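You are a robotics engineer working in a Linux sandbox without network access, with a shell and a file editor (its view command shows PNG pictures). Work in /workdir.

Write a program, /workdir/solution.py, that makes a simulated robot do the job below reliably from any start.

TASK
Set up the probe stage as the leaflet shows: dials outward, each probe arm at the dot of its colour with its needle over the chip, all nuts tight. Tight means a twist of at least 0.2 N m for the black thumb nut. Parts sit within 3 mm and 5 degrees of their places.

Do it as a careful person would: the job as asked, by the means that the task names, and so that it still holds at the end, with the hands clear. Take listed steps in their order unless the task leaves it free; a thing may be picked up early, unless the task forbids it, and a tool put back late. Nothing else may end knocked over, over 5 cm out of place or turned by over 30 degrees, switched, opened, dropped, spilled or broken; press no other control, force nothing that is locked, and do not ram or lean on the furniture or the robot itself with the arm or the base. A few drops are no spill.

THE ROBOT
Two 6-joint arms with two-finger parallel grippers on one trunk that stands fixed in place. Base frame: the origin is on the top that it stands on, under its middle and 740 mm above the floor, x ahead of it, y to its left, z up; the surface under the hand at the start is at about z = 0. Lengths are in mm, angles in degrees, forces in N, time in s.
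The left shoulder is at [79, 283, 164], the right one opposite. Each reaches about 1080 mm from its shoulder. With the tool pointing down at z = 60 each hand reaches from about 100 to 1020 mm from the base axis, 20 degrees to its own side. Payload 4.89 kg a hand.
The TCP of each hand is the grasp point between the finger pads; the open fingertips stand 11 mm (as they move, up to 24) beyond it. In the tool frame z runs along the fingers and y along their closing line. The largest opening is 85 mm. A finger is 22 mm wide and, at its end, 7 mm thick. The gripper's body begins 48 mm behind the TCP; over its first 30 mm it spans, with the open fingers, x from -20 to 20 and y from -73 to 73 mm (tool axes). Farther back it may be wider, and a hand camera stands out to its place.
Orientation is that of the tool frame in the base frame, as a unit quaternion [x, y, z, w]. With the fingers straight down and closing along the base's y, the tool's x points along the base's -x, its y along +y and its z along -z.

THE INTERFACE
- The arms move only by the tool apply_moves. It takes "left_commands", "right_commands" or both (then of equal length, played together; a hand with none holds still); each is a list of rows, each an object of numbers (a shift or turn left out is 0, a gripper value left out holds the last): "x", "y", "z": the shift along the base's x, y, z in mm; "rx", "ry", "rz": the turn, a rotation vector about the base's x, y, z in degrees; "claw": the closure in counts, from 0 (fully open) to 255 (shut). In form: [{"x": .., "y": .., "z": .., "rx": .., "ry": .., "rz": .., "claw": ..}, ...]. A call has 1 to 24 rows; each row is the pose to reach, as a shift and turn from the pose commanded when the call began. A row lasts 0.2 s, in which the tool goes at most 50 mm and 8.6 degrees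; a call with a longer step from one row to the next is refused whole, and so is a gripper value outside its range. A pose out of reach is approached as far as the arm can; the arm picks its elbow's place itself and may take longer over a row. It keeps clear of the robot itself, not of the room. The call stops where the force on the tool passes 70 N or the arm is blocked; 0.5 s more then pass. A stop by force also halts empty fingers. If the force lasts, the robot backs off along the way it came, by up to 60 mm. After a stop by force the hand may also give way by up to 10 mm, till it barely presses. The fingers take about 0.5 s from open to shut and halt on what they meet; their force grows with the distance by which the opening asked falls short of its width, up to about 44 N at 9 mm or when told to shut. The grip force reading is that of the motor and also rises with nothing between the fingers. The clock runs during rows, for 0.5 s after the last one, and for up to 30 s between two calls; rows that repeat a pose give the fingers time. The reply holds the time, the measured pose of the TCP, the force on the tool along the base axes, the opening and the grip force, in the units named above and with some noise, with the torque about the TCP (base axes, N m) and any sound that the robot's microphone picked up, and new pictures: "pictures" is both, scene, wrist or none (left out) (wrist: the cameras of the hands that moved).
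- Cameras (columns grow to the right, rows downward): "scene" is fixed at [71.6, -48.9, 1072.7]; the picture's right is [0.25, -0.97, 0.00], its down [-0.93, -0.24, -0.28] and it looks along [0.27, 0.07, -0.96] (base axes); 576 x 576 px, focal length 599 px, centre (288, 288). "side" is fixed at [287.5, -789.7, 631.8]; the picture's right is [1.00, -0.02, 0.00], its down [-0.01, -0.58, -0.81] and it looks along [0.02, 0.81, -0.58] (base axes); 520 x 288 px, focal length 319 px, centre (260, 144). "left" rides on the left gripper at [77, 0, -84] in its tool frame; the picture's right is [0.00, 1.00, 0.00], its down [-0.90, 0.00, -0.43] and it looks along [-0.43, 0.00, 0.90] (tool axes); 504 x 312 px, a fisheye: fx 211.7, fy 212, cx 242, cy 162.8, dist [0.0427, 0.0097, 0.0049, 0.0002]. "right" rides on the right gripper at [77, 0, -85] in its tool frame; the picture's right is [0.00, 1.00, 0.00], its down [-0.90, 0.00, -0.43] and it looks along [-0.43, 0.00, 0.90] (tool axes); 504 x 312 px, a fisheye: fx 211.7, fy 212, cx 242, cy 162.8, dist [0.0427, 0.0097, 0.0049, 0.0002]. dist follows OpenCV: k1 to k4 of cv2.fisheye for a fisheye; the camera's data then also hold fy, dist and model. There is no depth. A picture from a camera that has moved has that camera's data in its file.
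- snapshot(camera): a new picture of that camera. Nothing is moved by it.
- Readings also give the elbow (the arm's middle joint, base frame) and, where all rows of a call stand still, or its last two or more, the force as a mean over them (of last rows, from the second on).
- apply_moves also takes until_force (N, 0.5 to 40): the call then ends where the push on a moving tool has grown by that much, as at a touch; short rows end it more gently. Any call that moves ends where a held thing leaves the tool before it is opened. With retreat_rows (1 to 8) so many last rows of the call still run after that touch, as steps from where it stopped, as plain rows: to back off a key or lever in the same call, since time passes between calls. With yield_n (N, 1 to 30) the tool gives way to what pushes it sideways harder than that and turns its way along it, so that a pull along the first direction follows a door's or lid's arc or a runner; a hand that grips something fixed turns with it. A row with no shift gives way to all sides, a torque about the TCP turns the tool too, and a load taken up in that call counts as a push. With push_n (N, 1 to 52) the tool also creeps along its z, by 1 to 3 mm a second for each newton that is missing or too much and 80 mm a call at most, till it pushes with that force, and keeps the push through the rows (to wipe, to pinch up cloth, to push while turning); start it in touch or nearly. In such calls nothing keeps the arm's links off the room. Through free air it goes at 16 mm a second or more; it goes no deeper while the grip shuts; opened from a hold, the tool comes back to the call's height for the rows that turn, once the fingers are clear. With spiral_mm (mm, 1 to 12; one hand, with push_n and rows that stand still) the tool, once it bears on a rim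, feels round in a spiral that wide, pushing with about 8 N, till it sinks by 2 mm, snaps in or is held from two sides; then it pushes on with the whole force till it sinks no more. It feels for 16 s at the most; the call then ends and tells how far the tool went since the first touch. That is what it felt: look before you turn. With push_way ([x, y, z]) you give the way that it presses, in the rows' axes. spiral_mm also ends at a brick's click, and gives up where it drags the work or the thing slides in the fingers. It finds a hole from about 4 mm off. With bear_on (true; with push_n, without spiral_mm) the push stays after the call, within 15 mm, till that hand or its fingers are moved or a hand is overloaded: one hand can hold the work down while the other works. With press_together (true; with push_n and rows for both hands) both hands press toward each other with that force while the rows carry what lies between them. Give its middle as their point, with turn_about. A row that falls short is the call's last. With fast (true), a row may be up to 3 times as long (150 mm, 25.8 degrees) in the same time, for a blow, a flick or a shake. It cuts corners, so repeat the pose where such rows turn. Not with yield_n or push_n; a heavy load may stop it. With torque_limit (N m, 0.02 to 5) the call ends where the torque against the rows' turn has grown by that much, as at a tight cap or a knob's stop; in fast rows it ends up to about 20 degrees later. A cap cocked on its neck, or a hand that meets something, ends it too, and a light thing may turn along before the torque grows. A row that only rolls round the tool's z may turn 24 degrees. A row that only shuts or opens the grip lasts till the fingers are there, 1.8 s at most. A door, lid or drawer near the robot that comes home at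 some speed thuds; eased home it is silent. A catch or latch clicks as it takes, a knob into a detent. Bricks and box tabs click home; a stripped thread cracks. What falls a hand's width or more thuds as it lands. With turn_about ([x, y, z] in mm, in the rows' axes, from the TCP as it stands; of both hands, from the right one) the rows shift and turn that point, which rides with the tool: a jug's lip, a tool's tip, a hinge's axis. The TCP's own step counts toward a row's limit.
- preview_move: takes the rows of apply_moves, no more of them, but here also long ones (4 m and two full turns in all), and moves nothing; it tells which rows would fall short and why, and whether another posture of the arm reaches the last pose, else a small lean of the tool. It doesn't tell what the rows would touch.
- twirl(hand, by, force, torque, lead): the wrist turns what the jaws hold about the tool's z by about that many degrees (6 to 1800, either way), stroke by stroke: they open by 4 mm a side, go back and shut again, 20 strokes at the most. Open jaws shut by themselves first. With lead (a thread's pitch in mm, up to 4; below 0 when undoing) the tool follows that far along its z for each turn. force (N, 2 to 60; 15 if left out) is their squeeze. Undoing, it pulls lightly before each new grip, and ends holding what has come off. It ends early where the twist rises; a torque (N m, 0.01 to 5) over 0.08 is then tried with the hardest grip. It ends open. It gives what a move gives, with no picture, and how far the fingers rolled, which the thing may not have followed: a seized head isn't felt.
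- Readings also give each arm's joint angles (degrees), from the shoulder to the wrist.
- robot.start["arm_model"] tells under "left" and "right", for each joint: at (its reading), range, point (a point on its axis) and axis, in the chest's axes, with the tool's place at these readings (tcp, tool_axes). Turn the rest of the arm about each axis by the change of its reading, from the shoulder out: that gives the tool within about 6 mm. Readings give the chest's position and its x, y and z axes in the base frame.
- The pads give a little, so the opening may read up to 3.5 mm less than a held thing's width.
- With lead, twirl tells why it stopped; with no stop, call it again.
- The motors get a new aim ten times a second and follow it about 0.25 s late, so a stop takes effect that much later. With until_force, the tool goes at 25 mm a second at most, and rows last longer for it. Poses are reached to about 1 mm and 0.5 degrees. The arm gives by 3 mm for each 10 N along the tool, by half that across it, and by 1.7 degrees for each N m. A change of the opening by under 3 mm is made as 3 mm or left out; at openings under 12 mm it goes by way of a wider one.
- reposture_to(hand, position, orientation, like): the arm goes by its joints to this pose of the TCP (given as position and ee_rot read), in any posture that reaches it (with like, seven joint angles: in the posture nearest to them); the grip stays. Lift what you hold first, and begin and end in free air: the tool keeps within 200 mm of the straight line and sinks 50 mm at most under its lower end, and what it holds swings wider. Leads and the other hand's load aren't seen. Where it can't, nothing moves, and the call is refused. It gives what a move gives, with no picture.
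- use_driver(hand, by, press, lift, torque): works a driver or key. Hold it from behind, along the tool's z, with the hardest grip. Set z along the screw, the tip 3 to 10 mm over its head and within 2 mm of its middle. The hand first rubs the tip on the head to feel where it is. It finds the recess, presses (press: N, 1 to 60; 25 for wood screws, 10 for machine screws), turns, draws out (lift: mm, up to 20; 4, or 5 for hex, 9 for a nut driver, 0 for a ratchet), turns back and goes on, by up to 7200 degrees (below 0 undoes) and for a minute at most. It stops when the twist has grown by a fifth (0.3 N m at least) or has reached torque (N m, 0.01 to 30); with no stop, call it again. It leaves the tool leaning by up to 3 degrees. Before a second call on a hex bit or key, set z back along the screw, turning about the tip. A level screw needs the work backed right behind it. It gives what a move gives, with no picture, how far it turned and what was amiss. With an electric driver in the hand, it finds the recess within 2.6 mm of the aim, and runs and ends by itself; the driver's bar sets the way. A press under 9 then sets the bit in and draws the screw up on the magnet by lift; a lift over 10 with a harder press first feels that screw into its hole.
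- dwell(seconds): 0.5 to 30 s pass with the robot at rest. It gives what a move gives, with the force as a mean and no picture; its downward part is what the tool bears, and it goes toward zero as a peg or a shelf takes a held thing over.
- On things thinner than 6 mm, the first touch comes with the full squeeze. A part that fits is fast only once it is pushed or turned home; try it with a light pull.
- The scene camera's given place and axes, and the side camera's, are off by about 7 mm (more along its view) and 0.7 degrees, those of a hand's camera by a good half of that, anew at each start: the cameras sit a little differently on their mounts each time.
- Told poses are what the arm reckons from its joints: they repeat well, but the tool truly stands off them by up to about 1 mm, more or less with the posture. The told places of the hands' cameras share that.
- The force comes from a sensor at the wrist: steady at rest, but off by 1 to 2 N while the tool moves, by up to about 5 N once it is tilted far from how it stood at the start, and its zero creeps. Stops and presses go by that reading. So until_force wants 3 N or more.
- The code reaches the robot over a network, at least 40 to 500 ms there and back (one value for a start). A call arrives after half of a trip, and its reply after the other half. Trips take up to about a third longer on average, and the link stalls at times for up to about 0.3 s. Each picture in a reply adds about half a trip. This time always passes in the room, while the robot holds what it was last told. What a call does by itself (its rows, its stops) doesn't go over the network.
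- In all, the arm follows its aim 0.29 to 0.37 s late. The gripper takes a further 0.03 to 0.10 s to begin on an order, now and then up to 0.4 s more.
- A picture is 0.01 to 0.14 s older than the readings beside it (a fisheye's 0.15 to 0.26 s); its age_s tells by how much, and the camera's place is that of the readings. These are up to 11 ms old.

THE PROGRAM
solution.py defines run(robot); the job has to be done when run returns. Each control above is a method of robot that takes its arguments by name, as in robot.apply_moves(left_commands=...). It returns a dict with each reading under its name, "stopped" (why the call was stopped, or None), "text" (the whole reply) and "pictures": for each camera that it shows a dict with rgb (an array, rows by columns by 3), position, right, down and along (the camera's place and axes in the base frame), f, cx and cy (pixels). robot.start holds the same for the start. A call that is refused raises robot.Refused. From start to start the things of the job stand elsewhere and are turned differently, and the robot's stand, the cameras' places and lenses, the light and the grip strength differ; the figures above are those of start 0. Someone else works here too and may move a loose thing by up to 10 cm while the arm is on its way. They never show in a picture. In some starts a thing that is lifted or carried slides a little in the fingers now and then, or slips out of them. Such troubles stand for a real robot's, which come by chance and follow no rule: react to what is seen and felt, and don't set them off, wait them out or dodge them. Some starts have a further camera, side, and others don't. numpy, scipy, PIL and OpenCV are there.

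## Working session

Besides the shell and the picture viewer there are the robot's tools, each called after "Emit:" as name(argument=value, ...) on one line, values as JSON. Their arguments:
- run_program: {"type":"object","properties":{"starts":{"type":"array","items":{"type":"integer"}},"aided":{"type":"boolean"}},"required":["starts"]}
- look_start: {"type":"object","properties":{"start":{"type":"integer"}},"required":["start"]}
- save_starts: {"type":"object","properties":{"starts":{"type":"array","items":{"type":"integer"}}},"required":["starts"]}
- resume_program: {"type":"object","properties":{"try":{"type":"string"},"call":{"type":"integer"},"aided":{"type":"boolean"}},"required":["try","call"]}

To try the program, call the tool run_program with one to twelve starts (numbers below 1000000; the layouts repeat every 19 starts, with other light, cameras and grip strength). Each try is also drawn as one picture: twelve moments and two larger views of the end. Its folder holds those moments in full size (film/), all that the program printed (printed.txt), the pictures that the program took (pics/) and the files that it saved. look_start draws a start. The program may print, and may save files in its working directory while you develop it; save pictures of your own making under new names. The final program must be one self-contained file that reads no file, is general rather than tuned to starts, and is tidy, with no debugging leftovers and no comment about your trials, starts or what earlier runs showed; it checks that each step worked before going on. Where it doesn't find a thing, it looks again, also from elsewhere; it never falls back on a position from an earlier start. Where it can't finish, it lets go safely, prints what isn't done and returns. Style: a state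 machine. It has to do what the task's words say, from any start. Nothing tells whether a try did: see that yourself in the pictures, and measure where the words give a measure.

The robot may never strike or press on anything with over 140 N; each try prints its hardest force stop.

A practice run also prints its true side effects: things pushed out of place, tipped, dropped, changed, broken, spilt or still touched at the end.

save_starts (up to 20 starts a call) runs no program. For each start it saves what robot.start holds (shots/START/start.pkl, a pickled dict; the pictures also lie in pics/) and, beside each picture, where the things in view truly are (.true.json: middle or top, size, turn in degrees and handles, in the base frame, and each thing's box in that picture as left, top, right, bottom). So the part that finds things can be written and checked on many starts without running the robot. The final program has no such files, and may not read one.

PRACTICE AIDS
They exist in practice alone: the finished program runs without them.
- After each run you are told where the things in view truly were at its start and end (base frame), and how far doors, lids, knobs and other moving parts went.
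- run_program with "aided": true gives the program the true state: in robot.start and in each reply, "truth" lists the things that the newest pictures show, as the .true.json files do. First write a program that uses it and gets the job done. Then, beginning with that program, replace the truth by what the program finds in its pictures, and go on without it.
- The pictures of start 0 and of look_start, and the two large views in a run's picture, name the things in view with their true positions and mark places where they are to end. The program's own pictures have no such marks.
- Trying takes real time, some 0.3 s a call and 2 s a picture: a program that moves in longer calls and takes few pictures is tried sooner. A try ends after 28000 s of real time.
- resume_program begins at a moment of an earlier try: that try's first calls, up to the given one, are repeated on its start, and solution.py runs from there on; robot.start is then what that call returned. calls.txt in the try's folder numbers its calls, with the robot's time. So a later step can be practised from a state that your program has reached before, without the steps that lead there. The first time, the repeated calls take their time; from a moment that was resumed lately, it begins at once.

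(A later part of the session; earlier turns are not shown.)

```bash
cd /workdir; ls; ls dev dev/src runs; wc -l dev/src/*.py; cat dev/build.sh; cat dev/ed.py; cat dev/x.sh
```

```text
dev
log.txt
pics
runs
shots
solution.py
start0
v
dev:
all20.sh
build.sh
cal0.py
cam0.py
checks.py
collect.py
corr1.npy
corr1b.npy
ctx.sh
data.py
e1.py
e2.py
e3.py
e4.py
e5.py
ed.py
final_018.py
flip_test.py
geo.py
hard.py
harness.py
inhand.py
layouts.py
mock.py
mont.py
pc_fit.py
pc_load.py
probe_base.py
probe_check.py
setup.py
shots.py
show.sh
src
src_bak1
src_bak2
src_bak3
src_bak4
stop_early.py
stuck.py
t1.py
t10.py
t11.py
t12.py
t13.py
t14.py
t15.py
t16.py
t17.py
t18.py
t2.py
t20.py
t20f.py
t21.py
t3.py
t4.py
t5.py
t6.py
t7.py
t8.py
t9.py
why.py
x.sh
xlib.py

dev/src:
00_head.py
10_geometry.py
20_body.py
30_model.py
35_kit.py
40_picture.py
44_stage.py
46_search.py
48_bench.py
50_motion.py
55_planning.py
60_job.py

runs:
002_start0
003_start1
004_start1
005_start1
006_start1
007_start6
007_start7
007_start8
008_start0
008_start10
008_start12
008_start18
008_start2
008_start3
008_start5
008_start9
009_start0
009_start1
009_start2
010_start0
010_start1
010_start2
011_start0
011_start2
011_start3
011_start4
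011_start6
011_start7
011_start8
011_start9
012_start0
012_start1
012_start2
012_start3
012_start4
013_start3
014_start10
014_start11
014_start12
014_start13
014_start14
014_start15
014_start16
014_start17
014_start18
014_start5
014_start6
014_start7
015_start0
015_start2
016_start0
016_start1
016_start13
016_start14
016_start15
016_start16
016_start17
016_start18
016_start3
016_start4
016_start6
016_start7
017_start13
017_start15
017_start16
017_start21
017_start25
017_start26
017_start28
017_start3
017_start34
017_start4
017_start6
017_start7
018_start1900
018_start1901
018_start1902
018_start1903
018_start1904
018_start1905
018_start1906
018_start1907
018_start1908
018_start1909
018_start1910
018_start1911
019_start1900
019_start1903
019_start1905
019_start1908
019_start1911
019_start1912
019_start1913
019_start1914
019_start1915
019_start1916
019_start1917
019_start1918
020_start1918
021_start1918
022_start1915
022_start3802
022_start3803
022_start3806
022_start3807
022_start3808
022_start3811
022_start3812
022_start3815
022_start3818
022_start5707
022_start5715
    14 dev/src/00_head.py
   212 dev/src/10_geometry.py
   116 dev/src/20_body.py
   106 dev/src/30_model.py
   136 dev/src/35_kit.py
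   151 dev/src/40_picture.py
    61 dev/src/44_stage.py
   361 dev/src/46_search.py
   103 dev/src/48_bench.py
   365 dev/src/50_motion.py
   262 dev/src/55_planning.py
   613 dev/src/60_job.py
  2500 total
#!/bin/sh
# usage: build.sh [harness [extra]]
cd /workdir; cat dev/src/*.py > solution.py
for f in "$@"; do cat dev/$f.py >> solution.py; done
python3 -c "exec(open('solution.py').read())" && wc -l solution.py
def sub(f,a,b,n=1):
    f='/workdir/dev/src/'+f if '/' not in f else f
    s=open(f).read(); assert a in s,(f,a); open(f,'w').write(s.replace(a,b,n))
def cut(f,a,b,new):
    f='/workdir/dev/src/'+f if '/' not in f else f
    s=open(f).read(); i=s.index(a); j=s.index(b,i) if b else len(s); open(f,'w').write(s[:i]+new+s[j:])
#!/bin/sh
# usage: x.sh < script ; runs the script after the sources and shots helpers
cd /workdir; cat dev/src/*.py dev/shots.py - > /tmp/x_$$.py; timeout ${1:-500} python3 /tmp/x_$$.py; rm /tmp/x_$$.py
```

```bash
cd /workdir; cat dev/src/46_search.py dev/src/48_bench.py
```

```text
# --------------------------------------------------------------------------------------
# Finding the parts: colour evidence leads to rough poses, and the edges make them exact
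# --------------------------------------------------------------------------------------

def ramp(value, no, yes):
    return np.clip((value - no) / (yes - no), 0, 1)


class Ground:
    """The height of whatever the parts can lie on."""

    CORNER, SPACING, SHAPE = np.array([-200.0, -800.0]), 2.0, (800, 480)

    def __init__(self, solids):
        self.heights = np.zeros(self.SHAPE, np.float32)
        outlines = []
        for T, half, is_round in zip(solids.frames, solids.halves, solids.rounds):
            section = circle(np.zeros(3), 1, 16) if is_round else np.array(rectangle(-1, 1, -1, 1, 0))
            outlines.append(apply(T, np.vstack([section + Z, section - Z]) * half))
        for corners in sorted(outlines, key=lambda c: c[:, 2].max()):
            cv2.fillConvexPoly(self.heights, cv2.convexHull(self.cells(corners).astype(np.int32)), corners[:, 2].max())

    def cells(self, points):
        return np.clip(np.rint((points[..., :2] - self.CORNER) / self.SPACING), 0, np.array(self.SHAPE[::-1]) - 1)

    def under(self, points):
        cells = self.cells(points).astype(int)
        return self.heights[cells[..., 1], cells[..., 0]]


class View:
    """A picture with, for each pixel, how well it fits each colour and how far the eye is free."""

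    COARSE = 3

    def __init__(self, picture, bench):
        self.picture, self.eye = picture, picture.eye[:3, 3]
        width, height = picture.size
        pixels = level_grid(0, width, 0, height, 0, self.COARSE)[..., :2] + (self.COARSE - 1) / 2
        rays = picture.rays(pixels).reshape(-1, 3)
        plate, board = (solids.depths(self.eye, rays) for solids in (PLATE.at(bench.stage), BOARD.at(bench.board)))
        robot = np.minimum((picture.hand.grown(1.5) + MAST).depths(self.eye, rays),
                           sphere_depths(picture.spheres, self.eye, rays))
        robot[~picture.inside(pixels, 1).ravel()] = 0
        self.free = np.minimum(robot, np.minimum(plate, board) + 8).reshape(pixels.shape[:2])
        on_plate, on_board = (cv2.resize(mask.reshape(pixels.shape[:2]).astype(np.uint8), (width, height),
                                         interpolation=cv2.INTER_NEAREST) > 0
                              for mask in (plate < robot, board < np.minimum(plate, robot)))
        self.layers = self.colour_layers(picture.image, on_plate, on_board)

    @staticmethod
    def colour_layers(image, on_plate, on_board):
        """Scores from -1 to 1; the board's pink serves as the white balance."""
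        logs = np.log(cv2.GaussianBlur(image, (0, 0), 0.5) + 6)
        red, blue, light = logs[..., 0] - logs[..., 1], logs[..., 2] - logs[..., 1], image.max(axis=2)
        reference = on_board & (light > 90) & (light < 245)
        if reference.sum() > 2000:
            red = red - np.clip(np.median(red[reference]) - 0.11, -0.08, 0.08)
            blue = blue - np.clip(np.median(blue[reference]) - 0.01, -0.08, 0.08)
        around = cv2.blur(cv2.morphologyEx(light, cv2.MORPH_CLOSE, np.ones((61, 61))), (15, 15))
        black = np.maximum(ramp(light / (around + 1), 0.7, 0.42), ramp(light, 65, 40))
        pale = ramp(red, 0.075, 0.025) * ramp(red, -0.3, -0.17) * ramp(np.abs(blue - 0.05), 0.3, 0.15)
        if on_plate.sum() > 500:
            plate = np.median(light[on_plate])
            black = np.where(on_plate, np.minimum(black, ramp(light / plate, 1.0, 0.6)), black)
            pale = np.where(on_plate, pale * ramp(light / plate, 1.0, 1.5), pale)
        layers = {RED: ramp(red, 0.35, 0.7) * ramp(blue, -0.7, -0.4),
                  BLUE: ramp(blue, 0.27, 0.5),
                  YELLOW: ramp(blue, -0.15, -0.45) * ramp(red, -0.35, -0.15) * ramp(red, 0.8, 0.5),
                  GREEN: ramp(red, -0.25, -0.5) * ramp(blue, -0.1, -0.3)}
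        vivid = np.max(list(layers.values()), axis=0)
        layers[BLACK] = black * (1 - vivid * ramp(light, 35, 70))
        layers[PALE] = pale * (1 - ramp(light / (around + 1), 0.55, 0.35)) * ramp(light, 45, 75)
        return np.stack([2 * layers[colour] - 1 for colour in sorted(layers)], axis=-1).astype(np.float16)

    def evidence(self, points, colours):
        """For each point its colour's score there, and whether it can be seen."""
        local = (points - self.eye.astype(np.float32)) @ self.picture.eye[:3, :3].astype(np.float32)
        pixels = np.clip(np.rint(self.picture.pixels(local)), 0, self.picture.size - 1).astype(int)
        column, row = pixels[..., 0], pixels[..., 1]
        seen = np.linalg.norm(local, axis=-1) < self.free[row // self.COARSE, column // self.COARSE]
        return self.layers[row, column, colours] * seen, seen

    def weight(self, point):
        return min(1.0, 170 / np.linalg.norm(self.eye - point)) ** 1.5


def best_views(views, point, count=4):
    """The nearest views that show a place, from directions that differ."""
    patch = np.vstack([circle(point, 12, 4), point])
    rest = [(v.weight(point) * v.evidence(patch, PALE)[1].mean() ** 2, v) for v in views]
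    chosen = []
    while len(chosen) < count and rest:
        merit, view = max(rest, key=lambda item: item[0])
        if merit < 0.08:
            break
        chosen.append(view)
        rest = [(m * (0.5 if angle(v.eye - point, view.eye - point) < 20 else 1), v) for m, v in rest if v is not view]
    return chosen


def likeness(kind, views, places, turns):
    """For many poses of a part's centre: the colour evidence, and its share of what could be seen."""
    points, normals, colours, weights = kind.skin
    evidence, seen = np.zeros((2, len(places)))
    for view in views:
        sight = (np.einsum("ni,nij->nj", view.eye - places, turns) @ kind.SIGHTS.T).argmax(axis=1)
        world = places[:, None].astype(np.float32) + points[sight] @ turns.transpose(0, 2, 1).astype(np.float32)
        score, visible = view.evidence(world, colours[sight])
        mirroring = (colours[sight] == PALE) & (np.einsum("nmj,nj->nm", normals[sight], turns[:, 2]) < 0.5)
        weight = view.weight(places[0]) * weights[sight]
        evidence += weight * (score * ~mirroring).mean(axis=1)
        seen += weight * (visible & ~mirroring).mean(axis=1)
    return evidence / sum(v.weight(places[0]) for v in views), evidence / (seen + 1e-3)


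def resting_turn(up):
    """A rotation that puts this axis of a part upward."""
    return np.eye(3) if up[2] > 0.5 else turn(X, 180) if up[2] < -0.5 else turn(np.cross(up, Z), 90)


def rough_poses(kind, views, ground, point, radius):
    """Evolves poses on the ground round a place; returns the best of the kinds of pose that differ."""
    random = np.random.default_rng(0)
    count = int(np.clip(radius ** 2 * 3, 1000, 4000))
    grid = spread(count, 3)
    places = point + np.insert(radius * (2 * grid[:, :2] - 1), 2, 0, axis=1)
    ways = np.array([resting_turn(up) for up in kind.ups])[np.maximum(np.arange(count) % (len(kind.ups) + 2) - 2, 0)]
    leans = random.normal(0, 22, (count, 3)) * [1, 1, 0] * (random.random((count, 1)) < 0.3)
    turns = Rotation.from_rotvec(leans, degrees=True) * Rotation.from_rotvec(2 * np.pi * grid[:, 2:] * Z)
    turns, lifts = turns.as_matrix() @ ways, np.zeros(count)
    for step in (1.0, 0.8, 0.6, 0.45, 0.3, 0.2, 0.15, 0.0):
        feet = (kind.feet - kind.centre) @ turns.transpose(0, 2, 1)
        places[:, 2] = (ground.under(places[:, None] + feet) - feet[..., 2]).max(axis=1) + lifts
        off_level = np.degrees(np.arccos(np.clip((turns[:, 2] @ kind.ups.T).max(axis=1), -1, 1)))
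        scores = likeness(kind, views, places, turns)[0] - 0.001 * np.minimum(off_level, 25) - 0.004 * np.abs(lifts)
        axes = turns[:, :, 2:] if kind.is_round else turns
        leaders, left = [], scores.copy()
        while len(leaders) < (10 if step > 0.5 else 6) and left.max() > -9:
            leaders.append(left.argmax())
            alike = np.einsum("nij,ij->nj", axes, axes[leaders[-1]]).min(axis=1) > 0.8
            left[alike & (np.linalg.norm(places - places[leaders[-1]], axis=1) < 14)] = -9
        if step == 0:
            return [(scores[i], pose(places[i] - turns[i] @ kind.centre, turns[i])) for i in leaders]
        parents = np.tile(leaders, 45)
        size = step * random.random((len(parents), 1)) * (np.arange(len(parents)) >= len(leaders))[:, None]
        tilting, lifting = random.random((2, len(parents), 1)) < [[[0.5]], [[0.15]]]
        spins = (random.normal(0, 1, (len(parents), 3)) * size
                 * (22 * Z + (28 if kind.is_round else 14) * tilting * (X + Y)))
        places = places[parents] + random.normal(0, 7, (len(parents), 3)) * size
        turns = Rotation.from_rotvec(spins, degrees=True).as_matrix() @ turns[parents]
        lifts = np.clip(lifts[parents] + (random.normal(0, 12, size.shape) * size * lifting)[:, 0], -8, 35)


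def needle_evidence(picture, ends):
    """The length in pixels of the thin line that a picture shows between these ends."""
    a, b = picture.project(ends)
    length = np.linalg.norm(b - a)
    if length < 6 or not picture.shows(ends, margin=6).all():
        return 0.0
    across = unit(b - a)[::-1] * [1, -1]
    shares, offsets, slants = np.meshgrid(np.linspace(0.25, 0.95, 12), np.arange(-1, 1.1, 0.5),
                                          np.arange(-1.5, 1.6, 0.75))
    points = a + shares[..., None] * (b - a) + (offsets + slants * shares)[..., None] * across
    middle = picture.sample(points)
    left, right = (picture.sample(points + side * across) - middle for side in (2, -2))
    ridge = np.linalg.norm(np.median(np.clip(left, np.minimum(right, 0), np.maximum(right, 0)), axis=1), axis=-1)
    return length * float(ramp(ridge.max(), 1.5, 6))


def insert_evidence(picture, T):
    """From -1 to 1: whether a nut's brass insert shows where it would at this pose."""
    insert, rim = (apply(T, circle(14 * Z, radius, 12)) for radius in (3.9, 9.5))
    if unit(picture.eye[:3, 3] - insert[0]) @ T[:3, 2] < 0.35 or not picture.shows(insert, margin=4).all():
        return 0.0
    inner, outer = (yellowness(picture.sample(picture.project(points))).mean() for points in (insert, rim))
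    return 2 * float(ramp(inner - outer, 0.06, 0.24)) - 1


class Sighting:
    """A part's pose, how well the views confirm it, and its lead over other readings of them."""

    def __init__(self, kind, T, support=1.0, share=1.0, merit=0.0):
        self.kind, self.pose, self.support, self.share, self.merit = kind, T, support, share, merit
        self.lead = np.inf

    @property
    def is_plausible(self):
        """Good enough where the part is expected."""
        return self.support > 0.33 and self.support + 0.5 * max(self.share, 0.1) > 0.6

    @property
    def is_convincing(self):
        """Good enough anywhere; a black nut on the dark plate shows only faintly."""
        if self.kind is NUT and self.centre[2] > PLATE_TOP:
            return self.is_plausible and self.share > 0.15
        return self.support > (0.4 if self.share > 0.15 else 0.75) and self.support + 0.5 * self.share > 0.66

    @property
    def centre(self):
        return apply(self.pose, self.kind.centre)

    @property
    def solids(self):
        return self.kind.solids.at(self.pose)

    def overlaps(self, other):
        points = apply(self.pose, np.vstack([self.kind.cloud, self.kind.centre]))
        return bool(other.solids.distance(points).min() < -3.5)

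    def resembles(self, other):
        axes = [2] if self.kind.is_round else [0, 2]
        return (np.linalg.norm(self.centre - other.centre) < 8
                and all(angle(self.pose[:3, i], other.pose[:3, i]) < 30 for i in axes))


class Search:
    """The search for one part in a few views."""

    LOOSE, SNUG = (3, 3, 3, 8, 8, 10), (1.5, 1.5, 1.5, 5, 5, 5)

    def __init__(self, kind, views, bench, without=None):
        self.kind, self.views = kind, views
        self.ground, self.others = bench.ground(without), bench.screens(without)
        self.studs = apply(bench.stage, STUD_AXES)

    def gap(self, T):
        """How far the part would float above the ground."""
        feet = apply(T, self.kind.feet)
        return float((feet[:, 2] - self.ground.under(feet)).min())

    def is_pierced(self, T):
        """Tells whether a stud would run through the part where it has no bore."""
        studs = apply(inverse(T), self.studs)
        return bool(np.any((self.kind.solids.distance(studs) < -0.5) & (np.hypot(*studs[:, :2].T) > 3.5)))

    def is_threaded(self, T):
        """Tells whether a stud would run along the part's bore."""
        studs = apply(inverse(T), self.studs) - self.kind.centre * Z
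        return abs(T[2, 2]) > 0.85 and np.linalg.norm(studs, axis=1).min() < 4

    def sharpen(self, T, spreads, reaches=(4, 3, 2, 1.5, 1.5), axes=None):
        """Fits the edges; the spreads are along and about the given or the base axes, at the part's centre."""
        kind, pictures = self.kind, [view.picture for view in self.views]
        middle = pose(apply(T, kind.centre), axes)
        relative = inverse(middle) @ T
        x, support, length = fit_edges(pictures, kind, lambda x, p: (p.eye, nudged(middle, x) @ relative),
                                       spreads, reaches, self.others.near(middle[:3, 3], 120))
        T = nudged(middle, x) @ relative
        centre = apply(T, kind.centre)
        evidence, share = (float(v[0]) for v in likeness(kind, self.views, centre[None], T[None, :3, :3]))
        scale = sum(p.focal[0] / np.linalg.norm(p.eye[:3, 3] - centre) for p in pictures)
        merit = (support - 0.35) * length + 60 * scale * evidence + 10 * (T[2, 2] > 0.8)
        merit -= 3 * np.clip(abs(self.gap(T)) - 3, 0, 6) + 150 * self.is_pierced(T)
        if kind.needle is not None:
            merit += 2 * sum(needle_evidence(p, apply(T, kind.needle)) for p in pictures)
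        if kind is NUT:
            merit += 25 * sum(insert_evidence(p, T) for p in pictures)
        return Sighting(kind, T, support, share, merit)

    def levelled(self, T):
        """The nearest pose in which the part lies flat, and the angle to it."""
        kind = self.kind
        ups = kind.ups @ T[:3, :3].T
        if kind.is_round:
            ups[-1] = unit(Z - T[2, 2] * T[:3, 2])
        up = ups[ups[:, 2].argmax()]
        R = turn(np.cross(up, Z), angle(up, Z)) @ T[:3, :3]
        return pose(apply(T, kind.centre) - R @ kind.centre, R), angle(up, Z)

    def settle(self, T, spreads, reaches=(4, 3, 2, 1.5, 1.5)):
        """Like sharpen, for a part that is not held: a stud in its bore keeps it straight."""
        if not self.is_threaded(T):
            sighting = self.sharpen(T, spreads, reaches)
            if not self.is_threaded(sighting.pose):
                return sighting
            T = sighting.pose
        sighting = self.sharpen(self.levelled(T)[0], (*spreads[:3], 0.7, 0.7, spreads[5]), reaches)
        sighting.merit += 15 * (T[2, 2] > 0)
        return sighting

    def level_off(self, sighting):
        """Lays a part flat on the ground where that fits the pictures about as well."""
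        T, tilt = self.levelled(sighting.pose)
        if tilt > (9 if self.kind.is_round else 5):
            return sighting
        flat = self.sharpen(T, (2, 2, 2, 0.1, 0.1, 4), (2, 1.5, 1.5))
        return flat if flat.support > sighting.support - 0.03 else sighting

    def shaken(self, sighting):
        """The best of the fits that start a little off a sighting."""
        for axis, side in itertools.product(range(4), (1, -1)):
            middle = pose(sighting.centre)
            step = np.zeros(6)
            if axis < 2:
                step[3:] = 10 * side * sighting.pose[:3, np.argsort(np.abs(sighting.pose[2, :3]))[axis]]
            else:
                step[:3] = 4.5 * side * (unit(self.views[0].eye - sighting.centre), Z)[axis - 2]
            trial = self.settle(nudged(middle, step) @ inverse(middle) @ sighting.pose, self.LOOSE, (3, 2.5, 2, 1.5))
            sighting = max(sighting, trial, key=lambda s: s.merit)
        return sighting

    def among_twins(self, sightings):
        """The best of the sightings and of its twins, with its lead over those that differ from it."""
        best = self.shaken(max(sightings, key=lambda s: s.merit))
        sightings = sightings + [best]
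        sightings += [self.settle(best.pose @ twin, self.SNUG, (3, 2, 1.5, 1.5)) for twin in self.kind.twins]
        first, best = best, max(sightings, key=lambda s: s.merit)
        if best is not first:
            best = self.shaken(best)
        lead = best.merit - max((s.merit for s in sightings if not s.resembles(best)), default=0.0)
        best = self.level_off(best)
        best.lead = lead
        if self.kind is CARRIER:
            best.pose = max((best.pose @ pose(R=turn(Z, quarter)) for quarter in range(0, 360, 90)),
                            key=self.chip_pattern)
        return best

    def chip_pattern(self, T):
        """How much redder the chip is on its yellow squares than on its blue ones."""
        cells = apply(T, CHIP_SQUARES)
        return sum(v.weight(cells[0]) * v.picture.shows(cells).all()
                   * (v.picture.sample(v.picture.project(cells))[:, 0] @ [1, 1, 1, -1, -1, -1]) for v in self.views)

    def around(self, point, radius, hints=()):
        """The best sighting round a place, or None; the hints are poses worth trying."""
        if not self.views:
            return None
        guesses = rough_poses(self.kind, self.views, self.ground, point, radius)
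        poses = [T for score, T in guesses[:4] if score > max(0.03, 0.6 * guesses[0][0])] + list(hints)
        sightings = [self.settle(T, self.LOOSE) for T in poses]
        if not any(s.support > (0.27 if s.share > 0 else 0.55) for s in sightings):
            return None
        best = self.among_twins(sightings)
        return best if best.is_plausible else None


def top_view(views, grid, colours):
    """For a grid of points: how far the views agree on one of these colours there."""
    total, weights = np.zeros((2, *grid.shape[:-1]))
    for view in views:
        rays = view.eye - grid
        distance = np.linalg.norm(rays, axis=-1)
        weight = (rays[..., 2] / distance * np.minimum(1, 200 / distance)) ** 2
        scores, seen = zip(*(view.evidence(grid.astype(np.float32), colour) for colour in colours))
        total += weight * (np.max(scores, axis=0) + seen[0])
        weights += 2 * weight * seen[0]
    return total / (weights + 0.02)


def likely_places(kind, views, ground, area):
    """The places where a patch of this part's colours and size stands out, the plainest first."""
    spacing = 3.0
    colours, height, size = kind.patch
    grid = level_grid(*area, 0, spacing)
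    grid[..., 2] = ground.under(grid) + height
    agreement = top_view(views, grid, colours)
    inner, outer = (cv2.GaussianBlur(agreement, (0, 0), share * size / spacing) for share in (0.5, 1.6))
    contrast = inner - outer
    peaks = (contrast == ndimage.maximum_filter(contrast, 11)) & (contrast > 0.1)
    return grid[peaks][np.argsort(-contrast[peaks])]
# --------------------------------------------------------------------------------------
# What is known of the bench
# --------------------------------------------------------------------------------------

class Bench:
    """The stage, the leaflet, and the parts that lie loose or sit in their places."""

    STOCK = {PROBE_ARMS[RED]: 1, PROBE_ARMS[BLUE]: 1, PROBE_ARMS[GREEN]: 1, CHUCK: 1, PROBE_ARMS[YELLOW]: 1,
             POSITIONER: 4, CARRIER: 1, NUT: 4}

    def __init__(self):
        self.stage, self.board, self.leaflet = None, None, leaflet_space(-450, 450)
        self.loose, self.fitted = [], []

    def place_stage(self, T):
        """Notes where the stage stands; what is fitted moves with it, and the board stays where it was."""
        T = pose((*T[:2, 3], 0), turn(Z, heading(T[:, 0])))
        for part in self.fitted:
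            part.pose = T @ inverse(self.stage) @ part.pose
        self.stage = T

    @property
    def furniture(self):
        return MAST + BACK_WALL + self.leaflet

    def blanket(self, height):
        """The furniture, with a layer over the table and over the stage that holds all that lies there."""
        solids = self.furniture + box((-400, -1200, -100), (1200, 1200, height))
        if self.stage is None:
            return solids + box((100, -400, 0), (450, 400, STUD_TOP + 10))
        solids += box((-75, -110, 0), (75, 110, STUD_TOP + 6)).at(self.stage)
        for part in self.loose:
            if apply(part.pose, part.kind.feet)[:, 2].max() > height:
                solids += part.solids.grown(10)
        return solids

    def fitted_solids(self, without=None):
        return sum((part.solids for part in self.fitted if part is not without), Solids())

    def screens(self, without=None):
        """What may stand between a camera and a part."""
        others = (part.kind.core.at(part.pose) for part in self.loose + self.fitted if part is not without)
        return sum(others, STAGE.core.at(self.stage))

    def obstacles(self, without=None):
        """What a hand must not touch; loose parts are less sure than the rest."""
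        solids = self.furniture + TABLE + BOARD.at(self.board) + STAGE.solids.at(self.stage)
        loose = (part.solids.grown(1.2) for part in self.loose if part is not without)
        return sum(loose, solids + self.fitted_solids(without))

    def ground(self, without=None):
        return Ground(BOARD.at(self.board) + PLATE.at(self.stage) + self.fitted_solids(without))

    def search(self, kind, views, without=None):
        return Search(kind, views, self, without)

    def missing(self, kind):
        return self.STOCK[kind] - sum(part.kind is kind for part in self.loose + self.fitted)

    def forget(self, part):
        self.loose, self.fitted = ([other for other in parts if other is not part]
                                   for parts in (self.loose, self.fitted))

    def revise(self, views, centre_part):
        """Brings the neighbours of a part up to date with close views of it."""
        middle = centre_part.centre
        for part in [p for p in self.loose if p is not centre_part and np.linalg.norm(p.centre - middle) < 130]:
            showing = [view for view in views if view.picture.shows(apply(part.pose, part.kind.feet)).mean() > 0.8]
            if len(showing) > 1:
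                seen = self.search(part.kind, showing, part).sharpen(part.pose, Search.SNUG)
                if seen.support > 0.5 and seen.is_convincing:
                    part.pose = seen.pose
                elif seen.support < 0.3 and seen.share < 0:
                    self.forget(part)
        self.take_stock(views, (middle[0] - 130, middle[0] + 130, middle[1] - 130, middle[1] + 130))

    def find_leaflet(self, views):
        """Narrows the room that is kept for the leaflet to the run of paper behind the board."""
        ys = np.arange(-450, 451, 5.0)
        line_behind = np.column_stack([np.full(len(ys), 560.0), ys, np.zeros(len(ys))])
        paper = np.convolve(top_view(views, line_behind, [PALE, BLACK]), np.ones(85) / 85, "same")
        if paper.max() > 0.6:
            self.leaflet = leaflet_space(ys[paper.argmax()] - 240, ys[paper.argmax()] + 240)

    def take_stock(self, views, area):
        """Adds the parts that are still missing, as far as the views show them within an area."""
        ground = self.ground()
        for kind in self.STOCK:
            if self.missing(kind) <= 0:
                continue
            taken = sum((part.solids for part in self.loose + self.fitted), self.furniture)
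            places = [p for p in likely_places(kind, views, ground, area) if taken.distance(p)[0] > 5]
            found = []
            for place in places[:self.missing(kind) + 6]:
                if sum(part.support > 0.5 for part in found) >= self.missing(kind):
                    break
                part = self.search(kind, best_views(views, place)).around(place, 20)
                if part and part.is_convincing and not any(part.overlaps(other) for other in self.loose + self.fitted):
                    rivals = [other for other in found if part.overlaps(other)]
                    if all(part.support > other.support for other in rivals):
                        found = [other for other in found if other not in rivals] + [part]
            self.loose += sorted(found, key=lambda part: -part.support - 0.5 * part.share)[:self.missing(kind)]
```

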